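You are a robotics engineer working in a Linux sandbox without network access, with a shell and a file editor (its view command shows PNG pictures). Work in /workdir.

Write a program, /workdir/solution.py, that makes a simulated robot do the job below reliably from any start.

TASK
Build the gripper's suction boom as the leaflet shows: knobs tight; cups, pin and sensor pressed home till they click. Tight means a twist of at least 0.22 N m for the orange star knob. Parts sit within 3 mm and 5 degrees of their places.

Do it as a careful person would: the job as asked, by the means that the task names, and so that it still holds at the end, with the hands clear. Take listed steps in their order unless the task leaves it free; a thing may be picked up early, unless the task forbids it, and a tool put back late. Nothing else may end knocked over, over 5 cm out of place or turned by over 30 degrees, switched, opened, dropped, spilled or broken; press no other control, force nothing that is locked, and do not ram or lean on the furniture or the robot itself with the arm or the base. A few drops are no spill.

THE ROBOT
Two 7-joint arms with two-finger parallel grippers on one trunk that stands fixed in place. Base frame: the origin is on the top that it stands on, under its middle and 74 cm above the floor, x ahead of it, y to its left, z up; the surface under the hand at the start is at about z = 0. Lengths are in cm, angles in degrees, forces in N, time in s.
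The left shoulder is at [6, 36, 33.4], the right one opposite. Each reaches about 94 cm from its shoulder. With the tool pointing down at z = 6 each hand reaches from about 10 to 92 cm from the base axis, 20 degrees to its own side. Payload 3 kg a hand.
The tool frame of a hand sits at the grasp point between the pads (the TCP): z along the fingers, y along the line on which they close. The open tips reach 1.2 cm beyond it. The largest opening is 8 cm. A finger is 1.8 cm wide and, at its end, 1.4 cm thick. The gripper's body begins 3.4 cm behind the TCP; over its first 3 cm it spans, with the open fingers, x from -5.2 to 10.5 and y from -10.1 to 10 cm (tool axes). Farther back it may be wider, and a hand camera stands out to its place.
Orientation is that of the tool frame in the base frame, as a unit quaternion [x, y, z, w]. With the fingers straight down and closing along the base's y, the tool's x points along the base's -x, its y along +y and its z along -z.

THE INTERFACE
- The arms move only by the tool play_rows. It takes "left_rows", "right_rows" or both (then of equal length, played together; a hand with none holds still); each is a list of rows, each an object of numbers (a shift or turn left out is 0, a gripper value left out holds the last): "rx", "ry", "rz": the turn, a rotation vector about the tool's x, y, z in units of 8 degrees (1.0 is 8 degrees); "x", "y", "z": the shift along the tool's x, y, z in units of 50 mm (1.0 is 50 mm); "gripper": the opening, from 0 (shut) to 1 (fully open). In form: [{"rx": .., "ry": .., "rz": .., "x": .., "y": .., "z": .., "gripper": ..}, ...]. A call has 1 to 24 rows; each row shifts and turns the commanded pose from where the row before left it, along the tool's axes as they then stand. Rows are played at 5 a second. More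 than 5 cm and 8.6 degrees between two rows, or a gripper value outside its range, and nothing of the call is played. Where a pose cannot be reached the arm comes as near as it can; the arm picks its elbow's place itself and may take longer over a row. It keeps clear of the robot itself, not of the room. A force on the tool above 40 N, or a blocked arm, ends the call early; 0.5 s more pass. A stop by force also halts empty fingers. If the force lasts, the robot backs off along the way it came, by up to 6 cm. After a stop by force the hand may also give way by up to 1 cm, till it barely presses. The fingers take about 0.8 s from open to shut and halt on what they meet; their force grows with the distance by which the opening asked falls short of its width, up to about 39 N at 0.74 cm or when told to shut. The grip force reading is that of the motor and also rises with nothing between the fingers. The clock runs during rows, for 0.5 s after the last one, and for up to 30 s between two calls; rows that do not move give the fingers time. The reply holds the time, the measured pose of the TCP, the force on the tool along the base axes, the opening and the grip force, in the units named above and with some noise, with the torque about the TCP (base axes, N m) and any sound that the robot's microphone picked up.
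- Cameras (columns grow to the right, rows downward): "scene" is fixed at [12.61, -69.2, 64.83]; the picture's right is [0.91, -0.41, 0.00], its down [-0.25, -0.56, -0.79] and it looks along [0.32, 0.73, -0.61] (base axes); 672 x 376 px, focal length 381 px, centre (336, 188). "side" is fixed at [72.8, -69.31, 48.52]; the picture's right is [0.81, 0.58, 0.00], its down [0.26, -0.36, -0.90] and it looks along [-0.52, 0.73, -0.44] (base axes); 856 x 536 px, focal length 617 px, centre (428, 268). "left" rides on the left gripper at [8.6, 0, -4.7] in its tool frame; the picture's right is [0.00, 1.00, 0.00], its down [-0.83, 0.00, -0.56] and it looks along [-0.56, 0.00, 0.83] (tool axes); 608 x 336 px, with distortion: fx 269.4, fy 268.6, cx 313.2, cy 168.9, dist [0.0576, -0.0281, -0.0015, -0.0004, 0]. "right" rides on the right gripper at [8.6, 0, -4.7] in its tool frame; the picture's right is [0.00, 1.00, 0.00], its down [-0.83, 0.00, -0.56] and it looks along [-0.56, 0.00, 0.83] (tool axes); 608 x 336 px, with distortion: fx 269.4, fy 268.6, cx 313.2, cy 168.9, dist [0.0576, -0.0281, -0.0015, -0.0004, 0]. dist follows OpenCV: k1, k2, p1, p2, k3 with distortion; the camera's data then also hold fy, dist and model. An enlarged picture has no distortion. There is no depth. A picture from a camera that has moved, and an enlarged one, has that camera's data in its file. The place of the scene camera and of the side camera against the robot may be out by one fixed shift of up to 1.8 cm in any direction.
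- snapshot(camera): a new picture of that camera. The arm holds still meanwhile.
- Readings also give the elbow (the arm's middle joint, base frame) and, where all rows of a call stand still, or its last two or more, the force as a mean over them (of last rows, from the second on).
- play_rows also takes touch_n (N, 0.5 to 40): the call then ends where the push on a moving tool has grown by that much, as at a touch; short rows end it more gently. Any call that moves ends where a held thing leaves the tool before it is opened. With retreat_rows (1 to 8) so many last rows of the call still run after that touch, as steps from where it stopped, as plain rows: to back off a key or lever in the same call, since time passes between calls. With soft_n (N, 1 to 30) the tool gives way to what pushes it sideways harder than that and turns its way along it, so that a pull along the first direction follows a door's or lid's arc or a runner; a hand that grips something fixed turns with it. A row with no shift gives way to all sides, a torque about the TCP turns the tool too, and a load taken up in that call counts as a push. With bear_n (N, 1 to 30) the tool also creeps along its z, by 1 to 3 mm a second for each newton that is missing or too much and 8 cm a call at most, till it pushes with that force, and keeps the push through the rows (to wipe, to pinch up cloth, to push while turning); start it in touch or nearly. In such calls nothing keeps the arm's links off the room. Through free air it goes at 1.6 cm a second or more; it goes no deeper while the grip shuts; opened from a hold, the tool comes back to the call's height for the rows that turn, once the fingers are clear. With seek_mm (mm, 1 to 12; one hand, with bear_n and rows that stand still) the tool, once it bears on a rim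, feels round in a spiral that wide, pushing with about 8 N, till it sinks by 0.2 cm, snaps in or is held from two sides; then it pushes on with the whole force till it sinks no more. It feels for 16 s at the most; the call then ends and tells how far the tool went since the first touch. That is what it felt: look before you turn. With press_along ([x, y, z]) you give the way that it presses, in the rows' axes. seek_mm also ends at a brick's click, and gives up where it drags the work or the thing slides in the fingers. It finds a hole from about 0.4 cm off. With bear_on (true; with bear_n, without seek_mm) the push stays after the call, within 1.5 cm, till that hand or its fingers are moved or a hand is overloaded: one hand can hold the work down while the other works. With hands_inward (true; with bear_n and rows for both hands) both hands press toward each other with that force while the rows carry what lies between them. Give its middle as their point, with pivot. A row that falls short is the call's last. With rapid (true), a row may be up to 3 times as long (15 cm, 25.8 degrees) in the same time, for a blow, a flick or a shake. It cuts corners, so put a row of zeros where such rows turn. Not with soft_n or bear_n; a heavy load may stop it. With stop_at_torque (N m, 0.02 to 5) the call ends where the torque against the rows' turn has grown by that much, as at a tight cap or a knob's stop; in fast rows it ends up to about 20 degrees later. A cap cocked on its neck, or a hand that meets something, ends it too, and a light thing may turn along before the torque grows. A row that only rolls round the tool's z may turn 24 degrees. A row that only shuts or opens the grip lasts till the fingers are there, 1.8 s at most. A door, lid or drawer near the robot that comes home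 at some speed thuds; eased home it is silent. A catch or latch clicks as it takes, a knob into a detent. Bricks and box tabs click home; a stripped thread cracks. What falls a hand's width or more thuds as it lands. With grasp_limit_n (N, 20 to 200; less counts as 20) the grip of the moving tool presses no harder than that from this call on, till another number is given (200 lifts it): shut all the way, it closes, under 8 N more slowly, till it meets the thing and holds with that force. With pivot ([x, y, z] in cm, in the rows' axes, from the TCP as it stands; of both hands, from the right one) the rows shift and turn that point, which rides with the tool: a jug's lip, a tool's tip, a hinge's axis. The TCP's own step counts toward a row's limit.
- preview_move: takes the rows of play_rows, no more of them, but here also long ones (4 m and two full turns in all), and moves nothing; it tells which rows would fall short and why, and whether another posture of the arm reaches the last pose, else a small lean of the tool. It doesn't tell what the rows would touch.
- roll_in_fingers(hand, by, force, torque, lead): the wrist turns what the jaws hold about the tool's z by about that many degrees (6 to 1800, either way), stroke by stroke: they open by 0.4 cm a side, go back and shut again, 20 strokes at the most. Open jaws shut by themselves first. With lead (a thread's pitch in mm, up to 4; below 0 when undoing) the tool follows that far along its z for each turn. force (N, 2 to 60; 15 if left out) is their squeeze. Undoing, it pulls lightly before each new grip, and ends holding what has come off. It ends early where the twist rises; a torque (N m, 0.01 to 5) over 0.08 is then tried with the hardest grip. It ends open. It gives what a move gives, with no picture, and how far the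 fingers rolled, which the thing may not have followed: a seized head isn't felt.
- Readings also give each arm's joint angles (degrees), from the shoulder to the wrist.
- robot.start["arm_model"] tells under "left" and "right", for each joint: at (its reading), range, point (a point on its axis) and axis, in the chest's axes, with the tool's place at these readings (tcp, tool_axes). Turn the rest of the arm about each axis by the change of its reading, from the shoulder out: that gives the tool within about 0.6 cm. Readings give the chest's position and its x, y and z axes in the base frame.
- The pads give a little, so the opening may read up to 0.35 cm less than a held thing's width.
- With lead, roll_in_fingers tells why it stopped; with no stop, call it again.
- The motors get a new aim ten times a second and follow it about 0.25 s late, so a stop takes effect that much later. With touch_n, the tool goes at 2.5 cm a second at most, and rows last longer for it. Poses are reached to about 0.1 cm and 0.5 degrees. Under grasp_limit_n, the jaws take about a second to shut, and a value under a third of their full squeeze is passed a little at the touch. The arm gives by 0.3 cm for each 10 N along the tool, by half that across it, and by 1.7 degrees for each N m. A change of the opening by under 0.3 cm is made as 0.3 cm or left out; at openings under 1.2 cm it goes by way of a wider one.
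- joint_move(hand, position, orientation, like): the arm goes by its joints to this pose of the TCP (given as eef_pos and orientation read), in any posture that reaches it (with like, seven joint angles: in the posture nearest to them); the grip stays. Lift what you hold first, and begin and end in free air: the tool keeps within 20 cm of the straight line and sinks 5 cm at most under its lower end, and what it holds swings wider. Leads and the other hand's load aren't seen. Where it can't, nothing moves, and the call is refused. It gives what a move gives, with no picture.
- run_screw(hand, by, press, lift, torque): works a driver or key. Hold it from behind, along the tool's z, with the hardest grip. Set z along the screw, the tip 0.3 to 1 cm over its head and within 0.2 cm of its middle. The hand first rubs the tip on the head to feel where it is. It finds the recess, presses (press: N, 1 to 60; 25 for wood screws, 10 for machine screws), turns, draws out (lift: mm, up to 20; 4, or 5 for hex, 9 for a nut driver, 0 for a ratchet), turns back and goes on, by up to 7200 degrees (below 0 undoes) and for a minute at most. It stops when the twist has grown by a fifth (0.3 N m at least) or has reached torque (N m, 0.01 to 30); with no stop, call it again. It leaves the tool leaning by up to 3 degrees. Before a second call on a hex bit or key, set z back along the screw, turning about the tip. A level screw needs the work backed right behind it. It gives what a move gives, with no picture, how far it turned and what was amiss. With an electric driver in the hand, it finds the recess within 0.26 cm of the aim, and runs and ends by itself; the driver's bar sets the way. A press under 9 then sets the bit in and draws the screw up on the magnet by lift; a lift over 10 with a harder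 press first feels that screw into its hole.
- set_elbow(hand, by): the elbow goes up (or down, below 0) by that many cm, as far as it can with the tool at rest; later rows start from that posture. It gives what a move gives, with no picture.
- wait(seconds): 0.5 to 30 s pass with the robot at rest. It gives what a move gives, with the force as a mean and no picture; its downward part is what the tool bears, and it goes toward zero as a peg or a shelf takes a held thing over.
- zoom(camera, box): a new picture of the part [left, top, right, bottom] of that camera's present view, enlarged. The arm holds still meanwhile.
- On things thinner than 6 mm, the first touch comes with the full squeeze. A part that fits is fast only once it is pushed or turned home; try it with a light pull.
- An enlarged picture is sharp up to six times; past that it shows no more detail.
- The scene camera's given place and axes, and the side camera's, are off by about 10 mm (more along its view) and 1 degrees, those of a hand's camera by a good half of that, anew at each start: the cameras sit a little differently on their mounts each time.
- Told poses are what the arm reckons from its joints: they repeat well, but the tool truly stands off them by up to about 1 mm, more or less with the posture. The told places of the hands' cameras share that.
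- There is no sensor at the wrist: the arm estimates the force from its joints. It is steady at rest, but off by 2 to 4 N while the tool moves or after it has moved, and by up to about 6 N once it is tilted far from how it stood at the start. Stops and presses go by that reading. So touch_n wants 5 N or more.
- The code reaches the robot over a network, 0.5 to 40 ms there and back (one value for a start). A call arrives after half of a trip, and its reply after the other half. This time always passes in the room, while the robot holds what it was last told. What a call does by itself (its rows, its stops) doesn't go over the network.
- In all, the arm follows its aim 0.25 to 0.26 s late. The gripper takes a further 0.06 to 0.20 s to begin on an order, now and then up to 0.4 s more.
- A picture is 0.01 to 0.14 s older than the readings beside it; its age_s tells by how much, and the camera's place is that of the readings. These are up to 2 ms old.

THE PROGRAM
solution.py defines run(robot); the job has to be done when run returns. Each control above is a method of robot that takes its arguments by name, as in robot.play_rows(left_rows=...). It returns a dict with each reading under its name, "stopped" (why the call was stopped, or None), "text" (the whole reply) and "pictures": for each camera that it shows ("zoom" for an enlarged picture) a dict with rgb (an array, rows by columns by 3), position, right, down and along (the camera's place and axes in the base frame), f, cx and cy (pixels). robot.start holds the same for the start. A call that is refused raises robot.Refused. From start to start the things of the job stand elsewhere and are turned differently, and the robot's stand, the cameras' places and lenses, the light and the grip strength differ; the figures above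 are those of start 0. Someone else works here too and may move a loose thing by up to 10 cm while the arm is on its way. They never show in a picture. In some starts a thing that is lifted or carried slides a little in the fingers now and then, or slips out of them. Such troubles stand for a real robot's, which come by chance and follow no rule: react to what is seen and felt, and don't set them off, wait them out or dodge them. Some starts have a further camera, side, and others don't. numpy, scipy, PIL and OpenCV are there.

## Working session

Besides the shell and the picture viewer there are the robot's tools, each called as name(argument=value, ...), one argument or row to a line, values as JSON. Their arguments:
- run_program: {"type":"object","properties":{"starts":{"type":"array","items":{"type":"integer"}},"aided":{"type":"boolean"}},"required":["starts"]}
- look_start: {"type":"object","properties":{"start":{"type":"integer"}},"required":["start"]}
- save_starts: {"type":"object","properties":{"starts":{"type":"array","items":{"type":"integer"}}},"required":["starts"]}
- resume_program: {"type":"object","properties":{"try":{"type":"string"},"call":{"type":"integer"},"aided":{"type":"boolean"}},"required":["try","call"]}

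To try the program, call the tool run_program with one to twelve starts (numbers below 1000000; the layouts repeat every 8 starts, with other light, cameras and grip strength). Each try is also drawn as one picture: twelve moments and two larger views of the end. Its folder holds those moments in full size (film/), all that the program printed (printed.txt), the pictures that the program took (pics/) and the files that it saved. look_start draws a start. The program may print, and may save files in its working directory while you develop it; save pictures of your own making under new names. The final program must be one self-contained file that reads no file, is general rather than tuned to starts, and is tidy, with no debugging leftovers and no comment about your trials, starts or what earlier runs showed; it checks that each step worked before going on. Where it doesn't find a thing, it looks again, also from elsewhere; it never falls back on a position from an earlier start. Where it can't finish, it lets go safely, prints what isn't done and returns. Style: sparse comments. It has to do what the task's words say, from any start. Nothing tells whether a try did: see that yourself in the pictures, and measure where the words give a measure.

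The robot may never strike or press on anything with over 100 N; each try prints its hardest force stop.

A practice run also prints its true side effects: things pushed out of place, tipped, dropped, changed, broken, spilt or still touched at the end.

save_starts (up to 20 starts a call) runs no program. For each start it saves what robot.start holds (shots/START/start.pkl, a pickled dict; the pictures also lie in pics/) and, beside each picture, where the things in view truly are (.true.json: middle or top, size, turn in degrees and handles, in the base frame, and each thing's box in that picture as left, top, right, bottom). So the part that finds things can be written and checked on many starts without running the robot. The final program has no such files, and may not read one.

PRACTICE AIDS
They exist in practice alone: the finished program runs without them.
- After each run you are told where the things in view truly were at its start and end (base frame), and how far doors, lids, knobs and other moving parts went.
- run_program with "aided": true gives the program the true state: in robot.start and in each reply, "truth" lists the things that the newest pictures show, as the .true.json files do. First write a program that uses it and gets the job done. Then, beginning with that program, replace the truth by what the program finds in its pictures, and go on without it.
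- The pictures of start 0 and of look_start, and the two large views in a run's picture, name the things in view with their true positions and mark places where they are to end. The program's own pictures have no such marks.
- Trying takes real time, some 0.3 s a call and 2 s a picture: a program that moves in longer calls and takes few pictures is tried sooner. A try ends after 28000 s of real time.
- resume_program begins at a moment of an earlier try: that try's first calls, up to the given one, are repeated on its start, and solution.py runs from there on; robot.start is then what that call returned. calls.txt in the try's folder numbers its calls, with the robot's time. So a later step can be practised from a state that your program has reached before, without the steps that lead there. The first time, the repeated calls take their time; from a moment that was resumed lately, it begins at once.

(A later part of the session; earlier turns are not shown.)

```bash
cd /workdir && cat dev/p1_geom.py; grep -n "leaflet \|boom \[" runs/050_start93/log.txt | head; ls runs/050_start93/film
```

```text
"""Builds the suction boom: arms and block on the studs, then knobs, springs, cups, sensor and pin.

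Lengths are in cm and angles in degrees. Poses are 4 x 4 matrices in the base frame.
"""
import heapq
import math
from collections import Counter, namedtuple
from contextlib import suppress
from functools import cached_property, lru_cache
from itertools import islice, product, repeat

import cv2
import numpy as np
from scipy.optimize import least_squares
from scipy.spatial import ConvexHull
from scipy.spatial.transform import Rotation


class Trouble(Exception):
    """A step did not work out."""


class Stuck(Trouble):
    """No way was found to get at a part."""


class OutOfReach(Trouble):
    """The arm could not follow a move in the posture that it had."""


# ---------------------------------------------------------------- poses

def frame(x=0.0, y=0.0, z=0.0, yaw=0.0, pitch=0.0):
    a, b = math.radians(yaw), math.radians(pitch)
    ca, sa, cb, sb = math.cos(a), math.sin(a), math.cos(b), math.sin(b)
    return np.array([[ca * cb, -sa, ca * sb, x], [sa * cb, ca, sa * sb, y], [-sb, 0, cb, z], [0, 0, 0, 1.0]])


def pose_of(position, axes):
    pose = np.eye(4)
    pose[:3, :3], pose[:3, 3] = axes, position
    return pose


def twist(delta):
    """The pose of a shift and a rotation vector."""
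    return pose_of(delta[:3], Rotation.from_rotvec(delta[3:], degrees=True).as_matrix())


def inverse(pose):
    return pose_of(-pose[:3, :3].T @ pose[:3, 3], pose[:3, :3].T)


def carried(pose, points):
    return np.asarray(points, float) @ pose[:3, :3].T + pose[:3, 3]


def shifted(pose, x=0.0, y=0.0, z=0.0):
    return frame(x, y, z) @ pose


def turn_between(a, b):
    return Rotation.from_matrix(a[:3, :3].T @ b[:3, :3]).as_rotvec(degrees=True)


def gap(a, b):
    return float(np.linalg.norm(a[:3, 3] - b[:3, 3]))


def levelled(tool):
    """The upright frame at the tool whose y lies along the closing line."""
    return frame(*tool[:3, 3], math.degrees(math.atan2(-tool[0, 1], tool[1, 1])))


def lean(pose):
    """Angle between the pose's z axis and the vertical line."""
    return math.degrees(math.acos(min(1.0, abs(pose[2, 2]))))


def angle(a, b):
    return math.degrees(math.acos(np.clip(np.dot(a, b), -1, 1)))


def wrap(degrees):
    return (degrees + 180) % 360 - 180


DOWN = frame(pitch=180)
UP = np.array([0, 0, 1.0])


# ---------------------------------------------------------------- shapes

# An upright prism with half sides hu and hv, grown by a radius that runs from r0 to r1.
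Piece = namedtuple('Piece', 'u v z0 z1 hu hv r0 r1 lobes colour')


def box(u0, u1, v0, v1, z0, z1, colour=None):
    return Piece((u0 + u1) / 2, (v0 + v1) / 2, z0, z1, (u1 - u0) / 2, (v1 - v0) / 2, 0, 0, 0, colour)


def rod(r0, r1, z0, z1, colour=None, u=0, v=0, lobes=0):
    return Piece(u, v, z0, z1, 0, 0, r0, r1, lobes, colour)


def hole(radius, z, u=0, v=0):
    return rod(radius, radius, z, z, None, u, v)


def saddle(u0, u1, colour):
    return (box(u0, u1, -1.8, 1.8, 1.8, 3.0, colour), box(-2.8, -2.1, -1.8, 1.8, 0, 1.8, colour),
            box(2.1, 2.8, -1.8, 1.8, 0, 1.8, colour), hole(0.52, 3.0))


PITCH = 2.75
HOLES = [k * PITCH for k in range(-8, 9) if k % 4 != 2]
STUDS = [6 * PITCH, 2 * PITCH, -2 * PITCH, -6 * PITCH]
SHAPES = {
    'boom': (box(-2, 2, -23.5, 23.5, 3, 7, 'grey'), box(-2, 2, 23.5, 24.3, 3, 7, 'orange'),
             box(-3.4, 3.4, -24.5, -23.5, 1.6, 8.4, 'black'),
             *(box(-3, 3, v - 1.6, v + 1.6, 0, 5.3, 'blue') for v in (-21, 21)),
             *(box(-5, 5, v - 1.3, v + 1.3, 0, 0.8, 'blue') for v in (-21, 21)),
             *(rod(0.4, 0.4, 7, 9, v=v) for v in STUDS), *(hole(0.35, 7, v=v) for v in HOLES)),
    'leaflet': (box(0, 0.4, -21, 21, 0, 30, 'grey'),),
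    'rack': (box(-5, 5, -1.6, 1.6, 0, 1.6, 'grey'), box(-1.1, 1.1, -3.8, 3.8, 0, 0.4, 'grey')),
    'strip': (box(-1.5, 1.5, -5, 5, 0, 0.8),),
    'arm': (*saddle(-2.8, 6.55, 'black'), rod(0.6, 0.6, 3, 6.25, u=5), rod(0.38, 0.28, 6.25, 7.25, 'yellow', u=5),
            box(6.55, 7.33, -0.45, 0.45, 2.0, 2.8)),
    'block': (*saddle(-6.4, 6.4, 'red'), hole(0.6, 3.0, u=-5), hole(0.75, 3.0, u=5),
              box(-3.45, -2.35, -1.15, 1.15, 3.0, 3.0, 'grey'), box(2.35, 3.45, -1.4, 1.4, 3.0, 3.0, 'grey')),
    'knob': (rod(0.89, 0.89, 0.06, 1.18, 'orange'), rod(1.56, 1.56, 1.18, 2.35, 'orange', lobes=0.14), hole(0.4, 0.06)),
    'spring': (rod(1.0, 1.0, 0.04, 3.26, 'yellow'), hole(0.65, 0.04), hole(0.65, 3.26)),
    'cup': (rod(1.11, 1.11, 0.05, 1.5, 'steel'), rod(1.1, 2.08, 1.5, 2.1, 'blue'), rod(2.08, 2.08, 2.1, 2.31, 'blue'),
            rod(2.08, 1.42, 2.31, 2.75, 'blue'), rod(1.42, 1.42, 2.75, 2.94, 'blue'), rod(1.42, 2.5, 2.94, 4.06, 'blue')),
    'pin': (rod(0.5, 0.5, 0, 1.1), rod(1.0, 1.0, 1.1, 1.58), rod(0.7, 0.7, 1.58, 8.8), rod(0.7, 0.3, 8.8, 10.1)),
    # The flanks of the lying pin mirror the table, so it looks thinner than it is.
    'lying pin': (rod(0.42, 0.42, 0, 1.1, 'steel'), rod(0.95, 0.95, 1.1, 1.58, 'steel'), rod(0.54, 0.54, 1.58, 8.6, 'steel'),
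                  rod(0.54, 0.1, 8.6, 10.1, 'steel')),
    'sensor': (rod(0.63, 0.63, 0, 1.1), rod(1.08, 1.08, 1.1, 1.64), rod(0.9, 0.9, 1.64, 7.03, 'steel'),
               rod(0.85, 0.85, 7.03, 8.0, 'orange')),
    'base': (rod(10, 9, 0, 6), rod(8, 8, 6, 20), rod(8, 13, 20, 26), rod(13, 13, 26, 42)),
    'pole': (rod(6, 6, 0, 70),),
    'fence': (box(-40, 45, 0, 0.1, 0, 90),),
}
# How much narrower a soft part may get in the grip.
SQUASH = {'cup': 1.8}

FINGER = (box(-0.9, 0.9, 0, 1.4, -1.0, 1.2), box(-1.0, 1.0, 0.8, 2.1, -1.9, -1.0), box(-1.05, 1.05, 1.0, 2.6, -3.4, -1.9))
BODY = (box(-1.6, 1.6, -10.2, 10.2, -5, -3.4), box(-2.1, 2.1, -10.4, 10.4, -7.5, -5),
        box(-3.2, 3.2, -10.4, 10.4, -10.5, -7.5), box(-5.9, -3.6, -1.6, 1.6, -9, -4.5),
        box(7, 11.2, -2.2, 2.2, -8.6, -4.5), box(9, 10.7, -2.2, 2.2, -4.5, -3.5),
        box(2, 7.3, -1, 1, -10, -6.5), rod(5.5, 5.5, -26, -10.5))
WRIST_HOUSING = (rod(7, 11, -6, -2), rod(11, 11, -2, 5))
FOREARM_TUBE = (rod(7.5, 7.5, 0, 30),)


def radius_at(piece, z, u, v):
    share = np.clip((z - piece.z0) / max(piece.z1 - piece.z0, 1e-6), 0, 1)
    radius = piece.r0 + (piece.r1 - piece.r0) * share
    return radius + piece.lobes * np.cos(6 * np.arctan2(v, u)) if piece.lobes else radius


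def outside(a, b):
    return np.hypot(np.maximum(a, 0), np.maximum(b, 0)) + np.minimum(np.maximum(a, b), 0)


def piece_distance(piece, points):
    u, v, z = points[..., 0] - piece.u, points[..., 1] - piece.v, points[..., 2]
    flat = outside(np.abs(u) - piece.hu, np.abs(v) - piece.hv) - radius_at(piece, z, u, v)
    return outside(flat, np.maximum(piece.z0 - z, z - piece.z1))


def rim(piece, z, spacing):
    """Points round the piece at height z, and the outline's direction at each."""
    if piece.hu:
        corners = np.array([[1, 1], [-1, 1], [-1, -1], [1, -1], [1, 1]]) * (piece.hu, piece.hv)
        flat, along = [], []
        for a, b in zip(corners, corners[1:]):
            count = math.ceil(np.linalg.norm(b - a) / spacing)
            flat.append(a + np.outer(np.arange(count) + 0.5, b - a) / count)
            along.append(np.tile(b - a, (count, 1)))
        flat, along = np.vstack(flat), np.vstack(along)
    else:
        angles = np.linspace(0, 2 * np.pi, max(8, math.ceil(7 * max(piece.r0, piece.r1) / spacing)), endpoint=False)
        flat = np.c_[np.cos(angles), np.sin(angles)]
        flat = flat * np.reshape(radius_at(piece, z, *flat.T), (-1, 1))
        along = np.roll(flat, -1, 0) - np.roll(flat, 1, 0)
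    level = np.zeros(len(flat))
    return np.c_[flat + (piece.u, piece.v), level + z], np.c_[along, level]


@lru_cache(None)
def skin(piece, spacing):
    """Points all over the piece's surface."""
    reach = max(piece.r0, piece.r1)
    us, vs, zs = (np.linspace(-half, half, math.ceil(2 * half / spacing) + 1)
                  for half in (piece.hu + reach, piece.hv + reach, (piece.z1 - piece.z0) / 2))
    face = np.stack(np.meshgrid(us + piece.u, vs + piece.v, (piece.z0, piece.z1)), -1).reshape(-1, 3)
    walls = [rim(piece, z + (piece.z0 + piece.z1) / 2, spacing)[0] for z in zs]
    return np.vstack([face[piece_distance(piece, face) < 1e-6], *walls])


@lru_cache(None)
def surface(pieces, spacing):
    return np.vstack([skin(piece, spacing) for piece in pieces])


@lru_cache(None)
def bounds(pieces):
    points = surface(pieces, 1.0)
    return points.min(0) - 0.1, points.max(0) + 0.1


def solid_distance(pieces, points):
    return np.min([piece_distance(piece, points) for piece in pieces if piece.z1 > piece.z0], 0)


class Thing:
    def __init__(self, kind, pose, pieces=None, marks=None):
        self.kind, self.pose, self.marks = kind, pose, marks
        self.pieces = pieces or SHAPES[kind]

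    def at(self, pose):
        return Thing(self.kind, pose, self.pieces, self.marks)

    def moved(self, motion):
        return self.at(motion @ self.pose)

    def points(self, spacing=0.6):
        return carried(self.pose, surface(self.pieces, spacing))

    def middle(self):
        return carried(self.pose, surface(self.pieces, 0.6).mean(0))


# How a part can come to lie: its turn about u and about v, and how many turns of the wrist would stand it up again.
RESTS = {'arm': ((0, 0, 0), (90, 0, 1), (-90, 0, 1)), 'block': ((0, 0, 0), (90, 0, 1), (-90, 0, 1), (180, 0, 2)),
         'knob': ((0, 0, 0), (58, 0, 1), (90, 0, 2), (180, 0, 3)), 'spring': ((0, 0, 0), (0, 90, 1)),
         'cup': ((0, 0, 0), (0, 66, 1), (0, 180, 2)), 'pin': ((0, 92.5, 1),), 'sensor': ((0, 92.1, 1),)}


def grounded(thing):
    """The thing shifted so that it lies on the table with its middle over the origin."""
    return thing.at(shifted(thing.pose, *-thing.middle()[:2], -thing.points(0.3)[:, 2].min()))


@lru_cache(None)
def rests(kind):
    return [grounded(Thing(kind, twist((0, 0, 0, u, v, 0)), SHAPES.get('lying ' + kind))) for u, v, _ in RESTS[kind]]


def upright(thing):
    return thing.pose[2, 2] > 0.999


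def heading_of(pose):
    """The direction in which a part points: that of its axis where it lies, else that of its u."""
    x, y = pose[:2, 2 if lean(pose) > 33 else 0]
    return math.degrees(math.atan2(y, x))


def tipped(thing, turn):
    """The thing turned about its middle by a rotation vector whose x lies along its heading."""
    middle = frame(*thing.middle(), heading_of(thing.pose))
    return thing.moved(middle @ twist(np.r_[0, 0, 0, turn]) @ inverse(middle))


def nearest_rest(thing):
    """The angle by which the thing is off its nearest way of lying, that one's turns to stand, and the thing lying so."""
    up = thing.pose[2, :3] * (1, 1, np.sign(thing.pose[2, 2]) if thing.kind == 'spring' else 1)

    def off(rest):
        rest_up = rest.pose[2, :3]
        return angle(up, rest_up) if thing.kind in ('arm', 'block') else abs(angle(up, UP) - angle(rest_up, UP))

    rest, (_, _, turns) = min(zip(rests(thing.kind), RESTS[thing.kind]), key=lambda pair: off(pair[0]))
    return off(rest), turns, rest.moved(frame(*thing.middle()[:2], 0, heading_of(thing.pose) - heading_of(rest.pose)))


def fingers(tool, opening):
    return [Thing('finger', tool @ frame(yaw=yaw) @ frame(0, opening / 2), FINGER) for yaw in (0, 180)]


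def distance(things, points, cap=3.0):
    """Signed distance from each point to the nearest of the things, up to cap."""
    flat = points.reshape(-1, 3)
    result = np.full(len(flat), cap)
    for thing in things:
        low, high = bounds(thing.pieces)
        local = carried(inverse(thing.pose), flat)
        near = np.flatnonzero(((local > low - cap) & (local < high + cap)).all(1))
        if len(near):
            result[near] = np.minimum(result[near], solid_distance(thing.pieces, local[near]))
    return result.reshape(points.shape[:-1])


def extent(things):
    return max(np.ptp(bounds(thing.pieces), axis=0).max() for thing in things)


FAR = 2.5


@lru_cache(None)
def field(pieces):
    """A grid of distances round the pieces: its corner, step and values, and the corners of the pieces' hull."""
    low, high = bounds(pieces)
    step = float(np.prod(high - low + 2 * FAR) / 1.5e6) ** (1 / 3)
    axes = [np.arange(a - FAR, b + FAR + step, step, dtype=np.float32) for a, b in zip(low, high)]
    slabs = (np.stack(np.meshgrid(x, *axes[1:], indexing='ij'), -1)[0] for x in axes[0])
    values = np.array([np.minimum(solid_distance(pieces, slab), FAR).astype(np.float16) for slab in slabs])
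    points = surface(pieces, 1.5)
    return low - FAR, step, values, points[ConvexHull(points).vertices]


class Obstacles:
    """Points on the things that a hand and its load have to keep clear of."""

    def __init__(self, things):
        self.things = things
        cloud = np.vstack([thing.points(0.5 if extent([thing]) < 25 or thing.kind == 'boom' else 1.2) for thing in things])
        self.cloud = np.ascontiguousarray(cloud[np.argsort(cloud[:, 1])].T, np.float32)

    def spare(self, pieces, poses, table=FAR):
        """The least distance between the pieces at any of the poses and the things, or the table if it is that near."""
        corner, step, values, hull = field(pieces)
        poses = np.asarray(poses, np.float32)
        hull = (hull @ poses[:, :3, :3].transpose(0, 2, 1) + poses[:, None, :3, 3]).reshape(-1, 3)
        low, high = hull.min(0) - FAR, hull.max(0) + FAR
        near = self.cloud[:, slice(*np.searchsorted(self.cloud[1], (low[1], high[1])))]
        near = near[:, (near[0] > low[0]) & (near[0] < high[0]) & (near[2] > low[2]) & (near[2] < high[2])]
        local = poses[:, :3, :3].transpose(0, 2, 1) @ (near - poses[:, :3, 3:])
        cells = ((local - np.float32(corner[:, None])) / np.float32(step) + 0.5).astype(np.int32)
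        cells = np.ravel_multi_index(cells.transpose(1, 0, 2), values.shape, mode='clip')
        return float(values.take(cells).min(initial=low[2] + FAR if low[2] + FAR < table else FAR))

    def beside(self, part, poses):
        """The least distance between the things and a part that moves on the table."""
        return self.spare(part.pieces, poses, -1)

    def room(self, poses, opening):
        """The least distance that the hand has to spare at these poses, less a margin."""
        poses = np.asarray(poses)
        tips = np.vstack([poses @ finger.pose for finger in fingers(np.eye(4), opening)])
        least = self.spare(FINGER, tips, 0.2) - 0.15
        return least if least < 0 else min(least, self.spare(BODY, poses) - 0.45)
19:28 29 boom [29.76 -7.49  0.   -0.8   0.  ] (0.24735553584241998, 0.7623344013562579, 1216.88) [np.float32(7.2465525), np.float32(1.9692374)]
20:28 29 leaflet [51.45 -0.27  0.3  -1.73 30.  ] (0.614936589122125, 0.9672921751949045, 202.28) 0.8225659812408591
00_0s.png
01_124s.png
02_253s.png
03_636s.png
04_976s.png
05_1503s.png
06_2059s.png
07_2991s.png
08_3503s.png
09_4318s.png
10_5038s.png
11_6198s.png
```

```bash
cd /workdir && cat dev/p6_job.py | head -420
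```

```text
# ---------------------------------------------------------------- the job

# Height above its seat at which a part is clear of what takes it, and at which it is due to stop.
ENTRY = {'arm': (2.0, 0.0), 'block': (2.0, 0.0), 'knob': (0.8, 0.65), 'spring': (4.3, 0.0), 'cup': (0.9, 0.1),
         'sensor': (1.1, 0.1), 'pin': (1.1, 0.1)}
# A knob goes down by FEED for each degree, and has about THREAD degrees to go.
FEED, THREAD, FIRST_TURN = 0.125 / 360, 1900, 24
SURVEY = ((28, 42, -34), (42, 42, -25), (44, 8, -20), (28, 8, -34))
# Views of the boom for the calibration: distance, turn of the hand against its heading, and its tilt.
SIGHTS = ((30, 0, -34), (18, 0, -34), (22, 0, -5), (20, -60, -20), (26, -110, -34), (18, -150, -15), (20, 70, -25))
# The leaflet's steps: a part, its stud counted from the orange end, and its place on the boom or on that stud's saddle.
Step = namedtuple('Step', 'kind stud place')
STEPS = [*(Step('arm', n, (0, STUDS[n - 1], 5.2, 180 * (n == 3))) for n in (1, 3, 4)), Step('block', 2, (0, STUDS[1], 5.2)),
         *(Step('knob', n, (0, 0, 3)) for n in (1, 2, 3, 4)), *(Step('spring', n, (5, 0, 3)) for n in (1, 3, 4)),
         *(Step('cup', n, (5, 0, 6.4)) for n in (1, 3, 4)), Step('sensor', 2, (5, 0, 1.9)), Step('pin', 2, (-5, 0, 1.9))]
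SADDLES = {step.stud: step for step in STEPS[:4]}


class Job:
    def __init__(self, robot):
        self.hands = [Hand(robot, 'left'), Hand(robot, 'right')]
        self.world, self.refused = World(self.hands), robot.Refused
        self.busy = list(self.hands)
        self.steps, self.mounted, self.measured = list(STEPS), {}, None
        self.failed, self.doubts, self.long_shots, self.blanks, self.remarks = [], [], [], [], []
        self.tidied, self.unfound = Counter(), 0

    # moving about

    def travel(self, hand, goal, opening=None):
        self.clear_for(hand)
        self.move(hand, goal, opening)

    def move(self, hand, goal, opening=None):
        around = self.world.around()
        for _ in range(4):
            if hand.bumped:
                hand.feel(way_out(hand, around), 0.5, 15)
            if not hand.elbow_clear(hand.joints, [hand.aim], 10)[0]:
                hand.swing_elbow([])
            if poses := route(hand, goal, around, max(opening or 0, hand.opening)):
                with suppress(OutOfReach):
                    return hand.journey(poses, opening)
                hand.swing_elbow([])
            elif posture := easier_posture(hand, around):
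                log('LOOSEN', hand.joints, posture[0])
                with suppress(self.refused):
                    hand.take_posture(*posture)
            else:
                break
        raise Trouble(f'no free way for the {hand.side} hand')

    def clear_for(self, hand):
        for other in self.busy:
            if other is not hand:
                self.park(other)
        self.busy = [hand]

    def park(self, hand):
        self.move(hand, hand.from_polar(30, 0, 62))

    def look_at(self, hands, point, fault, spans=(21, 27, 34)):
        """Aims one of the hands' cameras at the point and gives that hand; fault(hand, pose, sight line) rates a view."""
        options = []
        for hand, span, tilt, yaw in product(hands, spans, (-48, -34, -20, -5, 10, 22), range(0, 360, 15)):
            pose = hand.viewing(point, span, yaw, tilt)
            cost = hand.strain(pose) + (span - spans[0]) / 6 + 0.7 * (hand not in self.busy)
            if cost < math.inf:
                line = frame(yaw=yaw, pitch=-tilt - CAMERA_TILT)[:3, 2]
                options.append((cost + fault(hand, pose, tuple(line)), hand, pose))
        tries, around = Counter(), self.world.around()
        for _, hand, pose in sorted(options, key=lambda option: option[0]):
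            if tries[hand] < 8 and hand.room(around, [pose], hand.opening) > 1.2:
                tries[hand] += 1
                with suppress(Trouble):
                    self.travel(hand, pose)
                    return hand
        raise Trouble('no hand finds a place to look from')

    def look_down(self, hand, point, near=None, hidden=lambda line: 0):
        """Brings the camera over the point, with the hand turned much as in the pose near."""
        roll = hand.polar(hand.aim if near is None else near)[3]
        self.look_at([hand], point, lambda _, pose, line: (
            angle(line, UP) / 10 + abs(hand.polar(pose)[3] - roll) / 100 + 8 * hidden(line)))

    def hiding(self, thing):
        """A function that tells what share of the thing is hidden along a sight line."""
        points, others = thing.points(1.0)[::3], self.world.things(thing)
        rays = np.arange(0.5, 14, 0.5)[:, None]
        return lru_cache(None)(lambda line: (distance(others, points[:, None] + rays * line, 0.0).min(1) < -0.1).mean())

    # finding things

    def overview(self, shift=0.0):
        pictures = []
        for hand in self.hands:
            for x, y, tilt in SURVEY:
                view = hand.viewing((x + shift, (y + 2 * shift) * hand.outward, 0), 44, 5 * shift, tilt)
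                self.travel(hand, hand.eased(view), FULL_OPENING)
                pictures.append(hand.picture())
        return pictures

    def calibrate(self, hand, pictures):
        boom = self.world.boom
        pictures = [picture for picture in pictures if picture.hand is hand]
        middle = carried(boom.pose, (0, 0, 7))
        heading = hand.polar(frame(*middle) @ DOWN)[1]
        for span, turn, tilt in SIGHTS:
            try:
                self.travel(hand, hand.eased(hand.viewing(middle, span, heading + turn * hand.outward, tilt)))
            except Trouble:
                continue
            pictures.append(hand.picture([Thing('boom', boom.pose, (box(-2, 2, -9, 9, 7, 7),))]))
        matched = calibrate(hand, pictures, boom)
        log('CAL', hand.side, matched, (inverse(hand.told_mount) @ hand.mount)[:3, 3], turn_between(hand.told_mount, hand.mount), xyy(boom.pose))
        if matched < 25:
            raise Trouble(f'the {hand.side} camera could not be calibrated')

    def survey(self):
        world, pictures = self.world, []
        for shift in (0, -4, 4):
            pictures += self.overview(shift)
            if not world.boom:
                world.find_boom(pictures)
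            if world.boom and not world.leaflet:
                world.find_leaflet(pictures)
            if world.leaflet:
                break
        else:
            raise Trouble('the boom or the leaflet was not found')
        for hand in reversed(self.hands):
            self.calibrate(hand, pictures)
        world.find_rack(pictures)
        world.find_standing(pictures)
        cups = [cup.at(cup.pose) for cup in world.loose if cup.kind == 'cup']
        world.fixed += [Thing('strip', shifted(cup.pose, z=-0.8)) for cup in cups]
        world.homes += cups

    def glance(self, hand, point):
        self.look_at([hand], point, lambda _, pose, line: angle(line, UP) / 10, (34, 28, 42))
        return [hand.picture()]

    def side_views(self):
        """Pictures that show what is under the boom and under the parts on it."""
        boom, pictures = self.world.boom.pose, []
        for side, v in product((-1, 1), (-15, 0, 15)):
            wanted = boom[:3, :3] @ (0.83 * side, 0, 0.56)
            with suppress(Trouble):
                hand = self.look_at(self.hands, carried(boom, (side, v, 1)), lambda _, pose, line: angle(line, wanted) / 4)
                pictures.append(hand.picture())
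        return pictures

    def doubt(self, thing):
        """Takes the thing off the lists until it has been identified anew."""
        for things in (self.world.loose, self.world.fitted):
            if thing in things:
                things.remove(thing)
        self.doubts.append(thing)

    def identify(self, lead):
        """Looks at the lead from two directions, and enters the part if it is there."""
        world, hidden, pictures = self.world, self.hiding(lead), []

        def fault(_hand, _pose, line):
            alike = sum(max(0, 30 - angle(line, -picture.camera[:3, 2])) for picture in pictures)
            return 8 * hidden(line) + angle(line, UP) / 25 + alike / 7

        world.phantoms.append(lead)
        with suppress(Trouble):
            for _ in range(2):
                pictures.append(self.look_at(self.hands, lead.middle(), fault).picture([lead], 2.5))
        world.phantoms.remove(lead)
        if not pictures:
            return
        part, result = world.recognise(lead, pictures)
        check_truth(part, pictures[-1])
        if convincing(part.kind, result) and result.length > 8 and world.has_room(part):
            colour, blanks = COLOURS[part.kind], neighbours(part, self.blanks, 4)
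            plain = upright(part) or colour not in DULL or stands_out(part, colour, pictures, world.things())
            if plain and blanks < 2:
                self.enter(part)
            else:
                log('LONG SHOT', plain, blanks)
                self.long_shots.append((blanks - result.edge, part))

    def enter(self, part):
        if part.kind not in self.world.missing() or not self.world.is_new(part):
            return
        step = self.step_at(part)
        slipped_on = step and part.kind in ('arm', 'block', 'spring') and gap(part.pose, self.seat(step)) < 0.4
        if step in self.mounted or slipped_on:
            self.mounted[step] = part
        (self.world.fitted if step in self.mounted else self.world.loose).append(part)
        log('ENTER', part.kind, part.middle(), step, step in self.mounted)

    def stuck(self):
        """Whether no part for the next step is known."""
        return any(all(thing.kind != step.kind for thing in self.world.loose) for step in self.open_steps()[:1])

    def lacking(self):
        return len(self.world.missing()) > self.unfound or self.stuck()

    def search(self):
        """Looks for the parts that are not accounted for: where they were last, then farther afield."""
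        world, hand = self.world, self.busy[-1]
        last = (self.doubts[0].middle() if self.doubts else hand.aim[:3, 3]) * (1, 1, 0)
        with suppress(Trouble):
            self.move(hand, shifted(hand.aim, z=max(0, 24 - hand.aim[2, 3])))
        world.phantoms = [Thing(step.kind, self.seat(step)) for step in self.open_steps()
                          if step.kind in world.missing() and self.host(step)]
        try:
            while self.doubts:
                self.identify(self.doubts.pop())
            for look in (lambda: self.glance(hand, last), self.overview, self.side_views,
                         lambda: self.overview(-4), lambda: self.overview(4)):
                if self.lacking():
                    with suppress(Trouble):
                        self.follow_up(look())
        finally:
            world.phantoms = []
        for _, part in sorted(self.long_shots, key=lambda shot: shot[0]):
            if self.stuck() and part.kind == self.open_steps()[0].kind:
                self.enter(part)
        self.long_shots = []
        self.unfound = len(world.missing())

    def follow_up(self, pictures):
        world = self.world
        for picture in pictures:
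            world.forget_gone(picture)
        if not world.rack:
            world.find_rack(pictures)
        for kind in dict.fromkeys(world.missing()):
            for lead in world.leads(kind, pictures)[:3 + world.missing().count(kind) + 3 * (kind in RODS)]:
                if kind in world.missing() and world.is_new(lead):
                    self.identify(lead)

    def examine(self, hand, thing, near=None):
        """Measures the thing's pose from above."""
        world = self.world
        if upright(thing):
            self.look_down(hand, carried(thing.pose, (thing.pieces[0].u, 0, thing.pieces[0].z1)), near)
        else:
            self.look_down(hand, thing.middle(), near, self.hiding(thing))
        if thing in world.loose and world.forget_gone(hand.picture()):
            raise Trouble('something has been moved')
        picture = hand.picture([thing])
        guesses = variants(thing) if thing in world.loose else [[thing.at(thing.pose)]]
        (found,), result = best_fit(guesses, [picture], world.things(thing), on_table(0.4, yaw_spread(thing, 6)))
        log('EXAMINE', thing.kind, xyy(thing.pose), '->', xyy(found.pose), np.round(result[1:], 2))
        check_truth(found, picture)
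        astray = thing in world.loose and shifted_match(found, result, [picture], world.things(thing))[0] is not found
        if astray or not convincing(thing.kind, result, 0.75):
            self.doubt(thing)
            raise Trouble(f'the {thing.kind} is not where it was')
        thing.pose = found.pose
        return picture

    def host(self, step):
        """What the step's part goes onto, if that is in its place."""
        if step in SADDLES.values():
            return self.world.boom
        saddle = self.mounted.get(SADDLES[step.stud])
        return saddle if saddle in self.world.fitted else None

    def seat(self, step):
        return (self.host(step).pose if self.host(step) else self.seat(SADDLES[step.stud])) @ frame(*step.place)

    def step_at(self, part):
        """The open step at whose seat the part stands, if there is one."""
        for step in self.open_steps():
            if step.kind == part.kind and self.host(step) and part.pose[2, 2] > 0.99:
                x, y, z = carried(inverse(self.seat(step)), part.pose[:3, 3])
                turned = step in SADDLES.values() and angle(part.pose[:3, 0], self.seat(step)[:3, 0]) > 8
                if math.hypot(x, y) < 0.6 and abs(z) < 1.5 and not turned:
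                    return step
        return None

    def measure(self, hand, step):
        """Measures the step's seat with the hand that is to work there."""
        host = self.host(step)
        if self.measured == (hand, step):
            return
        if host is self.world.boom:
            self.look_down(hand, carried(self.seat(step), (0, 0, 1.8)))
            v = step.place[1]
            picture = hand.picture([Thing('boom', host.pose, (box(-2, 2, v - 6, v + 6, 7, 7),))])
            result = fit([host], [picture], self.world.things(host), on_table(0.1, 0))
            log('BOOM', xyy(host.pose), result.motion[:3, 3], np.round(result[1:], 2))
            if result.edge > 0.2:
                move([host], result.motion)
        else:
            self.examine(hand, host)
        self.measured = (hand, step)

    # choosing what to do

    def first_reachable(self, offers):
        """The first of the plans that the arm can follow and that is unlike those that failed, or None."""
        def fresh(plan):
            pose = pick_pose(plan.part.pose, plan.grasp)
            return not any(hand is plan.hand and gap(pose, other) < 1 and np.linalg.norm(turn_between(pose, other)) < 20
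                           for hand, other in self.failed)

        for plan in islice(filter(fresh, offers), 60):
            hand, grasp = plan.hand, plan.grasp
            self.clear_for(hand)
            pose = pick_pose(plan.part.pose, grasp)
            above = shifted(pose, *plan.way * APPROACH)
            if grasp.use == 'drag':
                way = [*between(plan.part.pose, plan.seat, 3), shifted(plan.seat, z=APPROACH)]
                rest = [place @ held_at(grasp) for place in way]
            else:
                down = place_poses(plan.part.kind, grasp, plan.seat, plan.final)
                rest = [above, *hand.arc(above, down[0])[::-2][::-1], *down[2:]]
            if hand.reaches([*hand.arc(hand.aim, above)[::-2][::-1], pose, *rest]):
                return plan
        self.failed.clear()
        return None

    def offers(self, parts, seat, detours):
        """Plans for any of the parts, the cheapest first; each detour that was made makes another one dearer."""
        planners = [Planner(self.hands, self.world, part, seat) for part in parts]

        def merged(method):
            return heapq.merge(*(islice(method(planner, self.hands), 40) for planner in planners), key=lambda plan: plan.cost)

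        direct = list(merged(Planner.direct))
        easy = [plan for plan in direct if plan.cost < 4.5 + 2 * detours][:20]
        yield from easy
        yield from heapq.merge(direct[len(easy):], merged(Planner.indirect),
                               key=lambda plan: plan.cost + 3 * detours * (plan.grasp.use == 'drag'))

    # handling parts

    def approach(self, plan, replan):
        """Measures the part, plans anew, and brings the open hand close to it."""
        hand, part, world = plan.hand, plan.part, self.world
        above = self.examine(hand, part, pick_pose(part.pose, plan.grasp))
        plan = self.first_reachable(replan())
        if not plan:
            raise Trouble(f'the {hand.side} hand cannot get at the {part.kind}')
        log('PLAN', part.kind, hand.side, 'mount' if plan.final else 'stage', round(plan.cost, 2), np.array(plan.grasp[:8]), plan.grasp.use, np.array(plan.grasp.hold or plan.grasp.roll), 'lean %.0f %.0f' % (lean(pick_pose(part.pose, plan.grasp)), lean(plan.seat @ held_at(plan.grasp))), plan.way, xyy(plan.seat))
        self.failed.append((hand, pick_pose(part.pose, plan.grasp)))
        self.travel(hand, shifted(pick_pose(part.pose, plan.grasp), *plan.way * APPROACH), wide(part.kind, plan.grasp, True))
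        close = hand.picture([part])
        last = fit([part], [close], world.things(part), on_table(0.15, yaw_spread(part, 2)))
        log('LAST', last.motion[:2, 3] + (last.motion[:2, :2] - np.eye(2)) @ part.pose[:2, 3], np.round(last[1:], 2))
        check_truth(part.at(last.motion @ part.pose), close)
        if last.length > 3 and faint(last.edge, last.colour):
            self.doubt(part)
            raise Trouble(f'the {part.kind} has been moved')
        move([part], fit([part], [above, close], world.things(part), on_table(0.1, yaw_spread(part, 1))).motion)
        hand.go([shifted(pick_pose(part.pose, plan.grasp), *plan.way * APPROACH)], rest=0)
        return plan

    def drag(self, plan):
        hand, part, tips = plan.hand, plan.part, held_at(plan.grasp)
        if not hand.feel(shifted(part.pose @ tips, z=0.25), 0.4, 8):
            hand.play([hand.aim] * 10, rest=0, bear_n=9, bear_on=True)
            hand.aim = part.pose @ tips
            hand.play(between(hand.aim, plan.seat @ tips, 0.15), bear_n=9, bear_on=True)
            hand.aim = hand.pose
            part.pose = shifted(part.pose, *(hand.aim - part.pose @ tips)[:2, 3])
        hand.go([shifted(hand.aim, z=APPROACH)], step=1.0)
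        self.examine(hand, part)

    def take(self, plan):
        """Grips the part and lifts it, unless it is a knob that hangs on its thread."""
        hand, part, grasp = plan.hand, plan.part, plan.grasp
        start = hand.aim
        blocked = hand.feel(pick_pose(part.pose, grasp), 0.5, 8)
        if not blocked:
            hand.play([hand.aim], rest=1)
            hand.grip(0, grasp_limit_n=200)
        amiss = not -SQUASH.get(part.kind, 0) - 0.4 < hand.opening - grasp.width < 0.4
        if blocked or hand.opening < 0.6 or amiss and (plan.final or not grasp.hold):
            self.doubt(part)
            self.blanks += [part] * (hand.opening < 0.6)
            hand.grip(wide(part.kind, grasp, True))
            hand.go([start], step=1.0)
            raise Trouble(f'the {part.kind} was not gripped')
        self.world.loose.remove(part)
        part.pose = swung(part.pose, grasp)
        hand.load, hand.held_width, hand.origin = part, hand.opening, plan._replace(seat=part.pose)
        if plan.way[2] < 0.5:
            hand.origin = plan._replace(seat=shifted(part.pose, *plan.way[:2] * APPROACH), way=UP)
        self.note_hold(plan)
        if not (on_stud(part, plan.seat) and self.start_thread(plan)):
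            hand.go([shifted(hand.aim, *plan.way * 1.5)], step=0.3, rest=0)
            hand.go([shifted(hand.aim, *plan.way * (APPROACH - 1.5))], step=1.5)

    def note_hold(self, plan):
        """Measures the gripped part before it is lifted, and notes how it looks in the fingers."""
        hand, part, grasp = plan.hand, plan.part, plan.grasp
        picture = hand.picture([part], 1.5)
        pivot = levelled(picture.tool)
        spread = (0.3 if grasp.skew else 0.05, 0.08, 0, 0, 0, yaw_spread(part, 1.5) * (part.kind not in RODS))
        result = fit([part], [picture], self.world.things(), spread, pivot)
        motion = result.motion if result.edge > 0.15 else frame()
        check_truth(part, picture)
        log('NOTE', part.kind, carried(result.motion, part.middle()) - part.middle(), np.round(result[1:], 2))
        part.pieces = SHAPES[part.kind]
        hand.look = marked(part.moved(motion), picture).moved(inverse(picture.tool))
        # Along the pads the view from above is better than this slanted one.
        doubtful = 0 if grasp.skew or grasp.hold else np.clip((inverse(pivot) @ motion @ pivot)[0, 3], -0.15, 0.15)
        check_truth(part.at(shifted(motion @ part.pose, *-doubtful * pivot[:3, 0])), picture)
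        part.pose = hand.aim @ inverse(picture.tool) @ shifted(motion @ part.pose, *-doubtful * pivot[:3, 0])

    def check_hold(self, plan):
        """Tells whether the part has slid in the fingers, and notes how far."""
        hand, part = plan.hand, plan.part
        if not hand.holds():
            raise Trouble(f'the {part.kind} has slipped out of the fingers')
        before = part.pose
        picture = hand.picture([part.moved(hand.pose @ inverse(hand.aim))], 1.5)
        seen, pivot = hand.look.moved(picture.tool), levelled(picture.tool)
        spreads = [(0.2 * k, 0.03, 0.25 * k, 0.3 * k, 3 * k, 2 * k * (part.kind == 'arm')) for k in (0.15, 1, 2, 4)]
        still, *slides = (fit([seen], [picture], [], spread, pivot, 14) for spread in spreads)
```

```bash
cd /workdir && cat dev/t36.py && grep "PIC" runs/050_start93/log.txt | awk '$1>655 && $1<760' | head -30; sed -n 420,800p dev/p6_job.py
```

```text
exec(open('dev/t_common.py').read())
fs=sys.argv[2:]
ims=[]
for f in fs:
    p=load('runs/%s/p%04d.pkl'%(sys.argv[1],int(f))); im=bgr(p); im=cv2.resize(im,(608,336)); cv2.putText(im,f,(5,20),0,.7,(0,255,255),2); ims.append(im)
while len(ims)%2: ims.append(ims[0]*0)
cv2.imwrite('tmp/v.png',np.vstack([np.hstack(ims[k:k+2]) for k in range(0,len(ims),2)]))
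664 1016 PIC p0664 left f 270
667 1023 PIC p0667 left f 486
671 1030 PIC p0671 left f 568
676 1047 PIC p0676 left f 904
680 1056 PIC p0680 left f 270
685 1060 PIC p0685 left f 270
688 1066 PIC p0688 left f 641
691 1072 PIC p0691 left f 599
694 1089 PIC p0694 left f 505
697 1094 PIC p0697 left f 545
700 1111 PIC p0700 left f 594
703 1117 PIC p0703 left f 484
706 1134 PIC p0706 left f 535
709 1140 PIC p0709 left f 598
712 1156 PIC p0712 left f 270
715 1158 PIC p0715 left f 270
718 1162 PIC p0718 left f 270
726 1168 PIC p0726 left f 270
731 1176 PIC p0731 right f 270
734 1177 PIC p0734 right f 270
737 1181 PIC p0737 right f 270
740 1182 PIC p0740 right f 270
746 1202 PIC p0746 left f 270
        still, *slides = (fit([seen], [picture], [], spread, pivot, 14) for spread in spreads)
        slid = max(slides, key=lambda slide: slide.edge)
        log('HOLD', part.kind, np.round(still[1:], 2), (inverse(pivot) @ slid.motion @ pivot)[:3, 3], turn_between(np.eye(4), inverse(pivot) @ slid.motion @ pivot), np.round(slid[1:], 2))
        check_truth(part.moved(picture.tool @ inverse(hand.aim)), picture)
        if slid.edge > max(0.25, 1.25 * still.edge):
            slide = inverse(picture.tool) @ slid.motion @ picture.tool
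            move([hand.look], slide)
            move([part], hand.aim @ slide @ inverse(hand.aim))
            log('SLID')
            check_truth(part.moved(picture.tool @ inverse(hand.aim)), picture)
        return gap(part.pose, before) > 0.1

    def tool_for(self, hand, seat, height):
        """The tool pose that puts the load that high over the seat."""
        return shifted(seat, z=height) @ inverse(hand.load.pose) @ hand.aim

    def lower(self, hand, seat, height, step, force=6.0):
        """Lowers the load until it meets something, and gives its height over the seat."""
        hand.feel(self.tool_for(hand, seat, height), step, force)
        if not hand.holds():
            raise Trouble(f'the {hand.load.kind} has slipped out of the fingers')
        return (hand.pose @ inverse(hand.aim) @ hand.load.pose)[2, 3] - seat[2, 3]

    def let_go(self, plan, way=UP):
        hand, part = plan.hand, plan.part
        hand.grip(wide(part.kind, plan.grasp))
        hand.load, part.pose = None, plan.seat
        hand.go([shifted(hand.aim, *way * 5)], step=1.2)

    def set_down(self, plan, way=UP):
        hand, part, made_up = plan.hand, plan.part, bool(plan.grasp.hold)
        self.travel(hand, self.tool_for(hand, shifted(plan.seat, *way * 3), 0))
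        if not made_up:
            self.check_hold(plan)
        if self.lower(hand, shifted(plan.seat, *way * 0.8), 0, 0.5, 10) < 0.3:
            self.lower(hand, plan.seat, -0.1 if made_up else 0.05, 0.06)
        if made_up:
            self.doubts.append(nearest_rest(part.at(plan.seat))[2])
        else:
            self.world.loose.append(part)
        self.let_go(plan, -hand.aim[:3, 2] if made_up else way)

    def insert(self, plan, fasten=None):
        """Brings the part down onto its seat, feeling round for the way in; fasten(plan, height) tells whether it took."""
        hand, part, seat = plan.hand, plan.part, plan.seat
        clear, stop = ENTRY[part.kind]
        self.travel(hand, self.tool_for(hand, seat, HOVER[part.kind]))
        misses = 0
        for attempt in range(4 if part.kind == 'knob' else 16):
            hand.go([self.tool_for(hand, seat, HOVER[part.kind])], step=1.0, rest=2)
            if self.check_hold(plan):
                if misses and part.kind == 'knob':
                    raise Trouble('the knob has tipped in the fingers')
                misses = 0
            aim = shifted(seat, *carried(frame(yaw=137.5 * attempt), (0.07 * math.sqrt(misses), 0, 0)))
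            height = self.lower(hand, aim, clear + 0.6, 0.5, 10)
            hand.sounds.clear()
            if height < clear + 0.9:
                height = self.lower(hand, aim, stop - 0.7, 0.1)
            log('HEIGHT', part.kind, attempt, round(height, 2))
            if stop - 0.4 < height < clear + 0.3 and (fasten(plan, height) if fasten else height < stop + 0.4):
                return
            hand.go([shifted(hand.aim, z=max(0.5, clear + 0.6 - height))], step=0.3, rest=0)
            misses += 1
        raise Trouble(f'the {part.kind} does not go onto its seat')

    @staticmethod
    def press_home(plan, height):
        """Pushes harder and harder until the part clicks, but only lightly while it may stand on a rim."""
        hand = plan.hand
        start = hand.aim
        for depth in np.arange(0.3, 3.2, 0.3):
            if 'snap' in hand.sounds or not hand.play(between(hand.aim, shifted(start, z=-depth), 0.1), rest=0):
                break
            sunk = start[2, 3] - hand.pose[2, 3]
            if depth - sunk > (0.8 if height - sunk > 0.45 else 2.0) or height - sunk < -0.8:
                break
        hand.play(between(hand.aim, shifted(hand.pose, z=-0.1), 0.3))
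        return hand.sounds[-1:] == ['snap']

    @staticmethod
    def start_thread(plan, _height=None):
        """Gives the knob a first turn under a light push, and tries it with a light pull."""
        hand = plan.hand
        axis = frame(*plan.part.pose[:3, 3])
        steps = [(-0.12, -FIRST_TURN * k / 4) for k in range(5)] + [(0, -FIRST_TURN)]
        hand.play([axis @ frame(z=z, yaw=yaw) @ inverse(axis) @ hand.aim for z, yaw in steps])
        start, before = hand.aim, hand.pose[2, 3]
        hand.play(between(start, shifted(start, z=0.48), 0.12), rest=2)
        risen = hand.pose[2, 3] - before
        log('PULL', round(risen, 2))
        hand.play(between(hand.aim, start, 0.25))
        return risen < 0.25

    def screw_down(self, plan):
        """Turns the knob stroke by stroke until it twists the jaws apart, and tells whether it did."""
        hand, grasp = plan.hand, plan.grasp
        axis = frame(*(plan.part.pose + hand.pose - hand.aim)[:2, 3], plan.seat[2, 3] + ENTRY['knob'][1])
        hold = pose_of((0, 0, 0), plan.seat[:3, :3]) @ held_at(grasp)
        hand.load = None

        def swing(start, end, lead):
            yaws = np.linspace(start, end, max(1, math.ceil(abs(end - start) / 8)) + 1)[1:]
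            return [axis @ frame(z=-FEED * (turned + lead * (yaw - start)), yaw=-yaw) @ hold for yaw in yaws]

        def turn_to(mark, lead):
            """Gives the angle that the hand got to."""
            if hand.play(swing(at, mark, lead), rest=1 - lead):
                return mark
            mishaps.append(mark)
            return mark + wrap(-heading_of(hand.pose @ inverse(hold)) - mark)

        turned, at, mishaps = 0, wrap(heading_of(plan.seat) - heading_of(plan.part.pose)), []
        square = (at + grasp.spin) % 60
        while turned < THREAD + 800 and len(mishaps) < 12:
            hand.grip(wide('knob', grasp))
            at = turn_to(square, 0)
            if at != square:
                continue
            hand.grip(0, grasp_limit_n=24)
            snug = hand.opening
            if snug < 2.6:
                raise Trouble('the knob has come off its stud')
            if snug > 3.1:
                mishaps.append(square)
                square = (square + (-1) ** len(mishaps) * np.interp(snug, [*KNOB_WIDTHS.values()], [*KNOB_WIDTHS])) % 60
                log('ASKANCE', snug, square)
                continue
            late = turned + grasp.stroke > THREAD - 400
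            for mark in np.linspace(square, grasp.stroke, math.ceil((grasp.stroke - square) / 30) + 1 if late else 2)[1:]:
                reached = turn_to(mark, 1)
                turned, at = turned + reached - at, reached
                if late and hand.opening > snug + 0.15:
                    log('TIGHT', turned, hand.opening - snug)
                    return True
                if at != mark:
                    break
            log('STROKE', turned, snug, hand.opening)
            square = at % 60
        return False

    def confirm(self, plan):
        """Looks whether the part has stayed on its seat."""
        part = plan.part
        picture = plan.hand.picture([part])
        guesses = variants(part)[:2 if part.kind == 'knob' else 1]
        spread = (0.15, 0.15, 0.15, 0, 0, 10 * (part.kind == 'knob'))
        _, result = best_fit(guesses, [picture], self.world.things(part), spread)
        log('CONFIRM', part.kind, _[0].middle() - part.middle(), np.round(result[1:], 2))
        check_truth(part, picture)
        if not convincing(part.kind, result, 0.75):
            self.examine(plan.hand, part)

    def mount(self, plan, step):
        kind = plan.part.kind
        if not on_stud(plan.part, plan.seat):
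            self.insert(plan, {'knob': self.start_thread, **dict.fromkeys(('cup', *RODS), self.press_home)}.get(kind))
        try:
            if kind == 'knob' and not self.screw_down(plan):
                self.remarks.append(f'the knob on stud {step.stud} was not felt to come tight')
            self.mounted[step] = plan.part
            self.world.fitted.append(plan.part)
        finally:
            self.let_go(plan)
        self.confirm(plan)

    def relocate(self, plan, planner):
        plan = self.approach(plan, lambda: planner().indirect([plan.hand]))
        if plan.grasp.use == 'drag':
            self.drag(plan)
        else:
            self.take(plan)
            self.set_down(plan)

    def brooms(self, part):
        """Sweeps with the fingers and with the pin or else the sensor, each with the plans for taking that."""
        world = self.world
        yield zip(Broom(self.hands, world, part).sweeps(), repeat(None))
        rods = [thing for thing in world.loose + world.fitted if thing.kind in RODS and upright(thing) and thing is not part]
        for tool, tilt in product(sorted(rods, key=lambda thing: thing.kind)[:1], (0, -24, 24, 35, -45)):
            choice = [grasp._replace(z=HANDLES[tool.kind][-1][2]) for grasp in grasps(tool.kind) if grasp.tilt == tilt]

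            def taking(hand, tool=tool, choice=choice):
                return (plan._replace(seat=tool.pose) for plan in plans([hand], tool, world.around(tool), anywhere, choice))

            if hands := [hand for hand in self.hands if next(taking(hand), None)]:
                yield zip(Broom(hands, world, part, tool, choice[0]).sweeps(), repeat(taking))

    def sweep(self, part):
        """Pushes a part that no grip gets at into the open."""
        for sweep, taking in islice(heapq.merge(*self.brooms(part), key=lambda pair: bool(pair[1]) - pair[0].gain), 40):
            hand, (outer, start, end) = sweep.hand, sweep.poses
            self.clear_for(hand)
            if hand.reaches([*hand.arc(hand.aim, outer), start, end]):
                if not taking or (plan := self.first_reachable(taking(hand))):
                    break
        else:
            self.doubt(part)
            self.blanks.append(part)
            raise Stuck(f'no hand can get at the {part.kind}')
        log('SWEEP', part.kind, hand.side, taking and plan.grasp.tilt, round(sweep.gain, 1), part.middle(), '->', part.at(sweep.outcome).middle(), 'lean', round(lean(start)), start[:3, 3], end[:3, 3])
        if taking:
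            if plan.part in self.world.fitted:
                self.mounted = {step: thing for step, thing in self.mounted.items() if thing is not plan.part}
                self.world.fitted.remove(plan.part)
                self.world.loose.append(plan.part)
            self.take(self.approach(plan, lambda: taking(hand)))
        self.travel(hand, outer, None if taking else SHUT)
        self.doubt(part)
        if not hand.feel(start, 0.5, 8):
            if not hand.feel(end, 0.4, 8):
                part.pose = sweep.outcome
            hand.go([start], step=1.0)
        hand.go([outer], step=1.0)

    def put_back(self, hand):
        part, origin = hand.load, hand.origin
        step = self.step_at(part.at(origin.seat))
        if step and part.kind in RODS:
            self.mount(origin, step)
        elif origin.seat[2, 3] > 3:
            raise Trouble(f'the {part.kind} does not belong where it was')
        elif upright(part.at(origin.seat)) and origin.seat[2, 3] > 0.3:
            self.insert(origin)
            self.world.loose.append(part)
            self.let_go(origin)
        else:
            self.set_down(origin, origin.way)
            if part in self.world.loose:
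                self.doubt(part)

    def lay_aside(self, hand):
        part = hand.load
        for _, place in Planner(self.hands, self.world, part, frame()).places:
            with suppress(Trouble):
                if hand.holds():
                    self.set_down(hand.origin._replace(seat=shifted(grounded(part.at(hand.origin.seat)).pose, *place)))
        if part in self.world.loose:
            self.doubt(part)

    def leave_if_caught(self, hand):
        if hand.bumped and hand.feel(shifted(hand.aim, z=1.5), 0.15, 12) and hand.reply['stopped']:
            self.doubt(hand.load)
            self.let_go(hand.origin._replace(seat=hand.load.pose))

    def unload(self):
        """Puts what a hand still holds back where it was taken from, or else on a free place."""
        for hand, way in product(self.hands, (self.leave_if_caught, self.put_back, self.lay_aside)):
            if hand.load:
                hand.play([hand.aim], rest=2)
                if hand.holds():
                    with suppress(Trouble):
                        way(hand)
                if not hand.holds():
                    hand.load = None
        if any(hand.load for hand in self.hands):
            raise Stuck('a part could not be put down')

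    # the whole job

    def open_steps(self):
        return [step for step in self.steps if self.mounted.get(step) not in self.world.fitted]

    def tidy(self):
        """Stands up a fallen part, or moves one that is in the way or would be shut in; tells whether there was one."""
        world = self.world
        coming = [Thing(step.kind, self.seat(step)) for step in self.open_steps() if step.kind in SYMMETRY]
        for part in sorted((thing for thing in world.loose if self.tidied[thing] < 2), key=self.tidied.__getitem__):
            self.tidied[part] += 1
            saddle = part.kind in ('arm', 'block')
            seat = next((self.seat(step) for step in self.open_steps() if step.kind == part.kind and saddle),
                        shifted(self.seat(SADDLES[3]), z=6))

            def planner():
                later = [thing for thing in world.things(part) if thing in world.fitted or thing.kind not in ('arm', 'block')]
                return Planner(self.hands, world, part, seat, None if saddle else Obstacles([*later, *coming, world.fence]))

            fallen = not upright(part) and part.kind not in RODS
            on_boom = part.points()[:, 2].min() > 3 and not self.step_at(part)
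            at_risk = part.kind in ('knob', 'spring') and any(thing.kind != 'knob' for thing in coming)
            if fallen or on_boom or at_risk and cheapest(planner().direct(self.hands)) > 4:
                plan = self.first_reachable(planner().indirect(self.hands))
                if plan:
                    self.relocate(plan, planner)
                else:
                    self.sweep(part)
                return True
            self.tidied[part] = 2
        return False

    def work_on(self, step, detours):
        """Mounts a part for the step, or else gets one into a better place; tells which it did."""
        parts = [thing for thing in self.world.loose if thing.kind == step.kind]
        parts = [part for part in parts if self.step_at(part) == step] or parts
        plan = self.first_reachable(self.offers(parts, self.seat(step), detours))
        if not plan:
            self.sweep(parts[0])
            return False

        def planner():
            return Planner(self.hands, self.world, plan.part, self.seat(step))

        if plan.final:
            self.measure(plan.hand, step)
            plan = self.approach(plan, lambda: planner().direct([plan.hand]))
            self.take(plan)
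            self.mount(plan, step)
        else:
            self.relocate(plan, planner)
        return plan.final

    def build(self):
        self.survey()
        effort, detours = Counter(), Counter()
        while self.open_steps():
            step = self.open_steps()[0]
            effort[step] += 1
            if effort[step] > 45:
                raise Trouble(f'the {step.kind} could not be brought to stud {step.stud}')
            try:
                self.unload()
                if self.doubts or self.lacking():
                    self.search()
                    effort[step] += 15 * self.stuck()
                elif not self.tidy():
                    detours[step] += not self.work_on(step, detours[step])
                    self.failed.clear()
            except (Trouble, self.refused) as trouble:
                log('TROUBLE', trouble)
                self.measured = None
                if isinstance(trouble, Stuck):
                    effort[step] += 5
                    if step.kind in RODS:
                        self.steps[-2:] = reversed(self.steps[-2:])

    def finish(self):
        """Lets go of what is still held and takes the hands clear."""
        with suppress(Exception):
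            self.unload()
        for hand in self.hands:
            with suppress(Exception):
                if hand.load:
                    hand.feel(shifted(hand.aim, z=-hand.aim[2, 3]), 0.4)
                    self.let_go(hand.origin)
            try:
                self.park(hand)
            except Exception:
                hand.feel(shifted(hand.aim, z=max(0, 25 - hand.aim[2, 3])), 0.5, 10)


def run(robot):
    job = Job(robot)
    try:
        job.build()
    except Exception as trouble:
        log(traceback.format_exc())
        print(f'Stopped: {trouble}')
    job.finish()
    undone = [f'the {step.kind} at stud {step.stud} is not mounted' for step in job.open_steps()] + job.remarks
    print('Not done: ' + '; '.join(undone) if undone else 'The boom is built.')
```

```bash
cd /workdir && python dev/t36.py 050_start93 664 667 671 680 712 715
```

```text
(no output)
```

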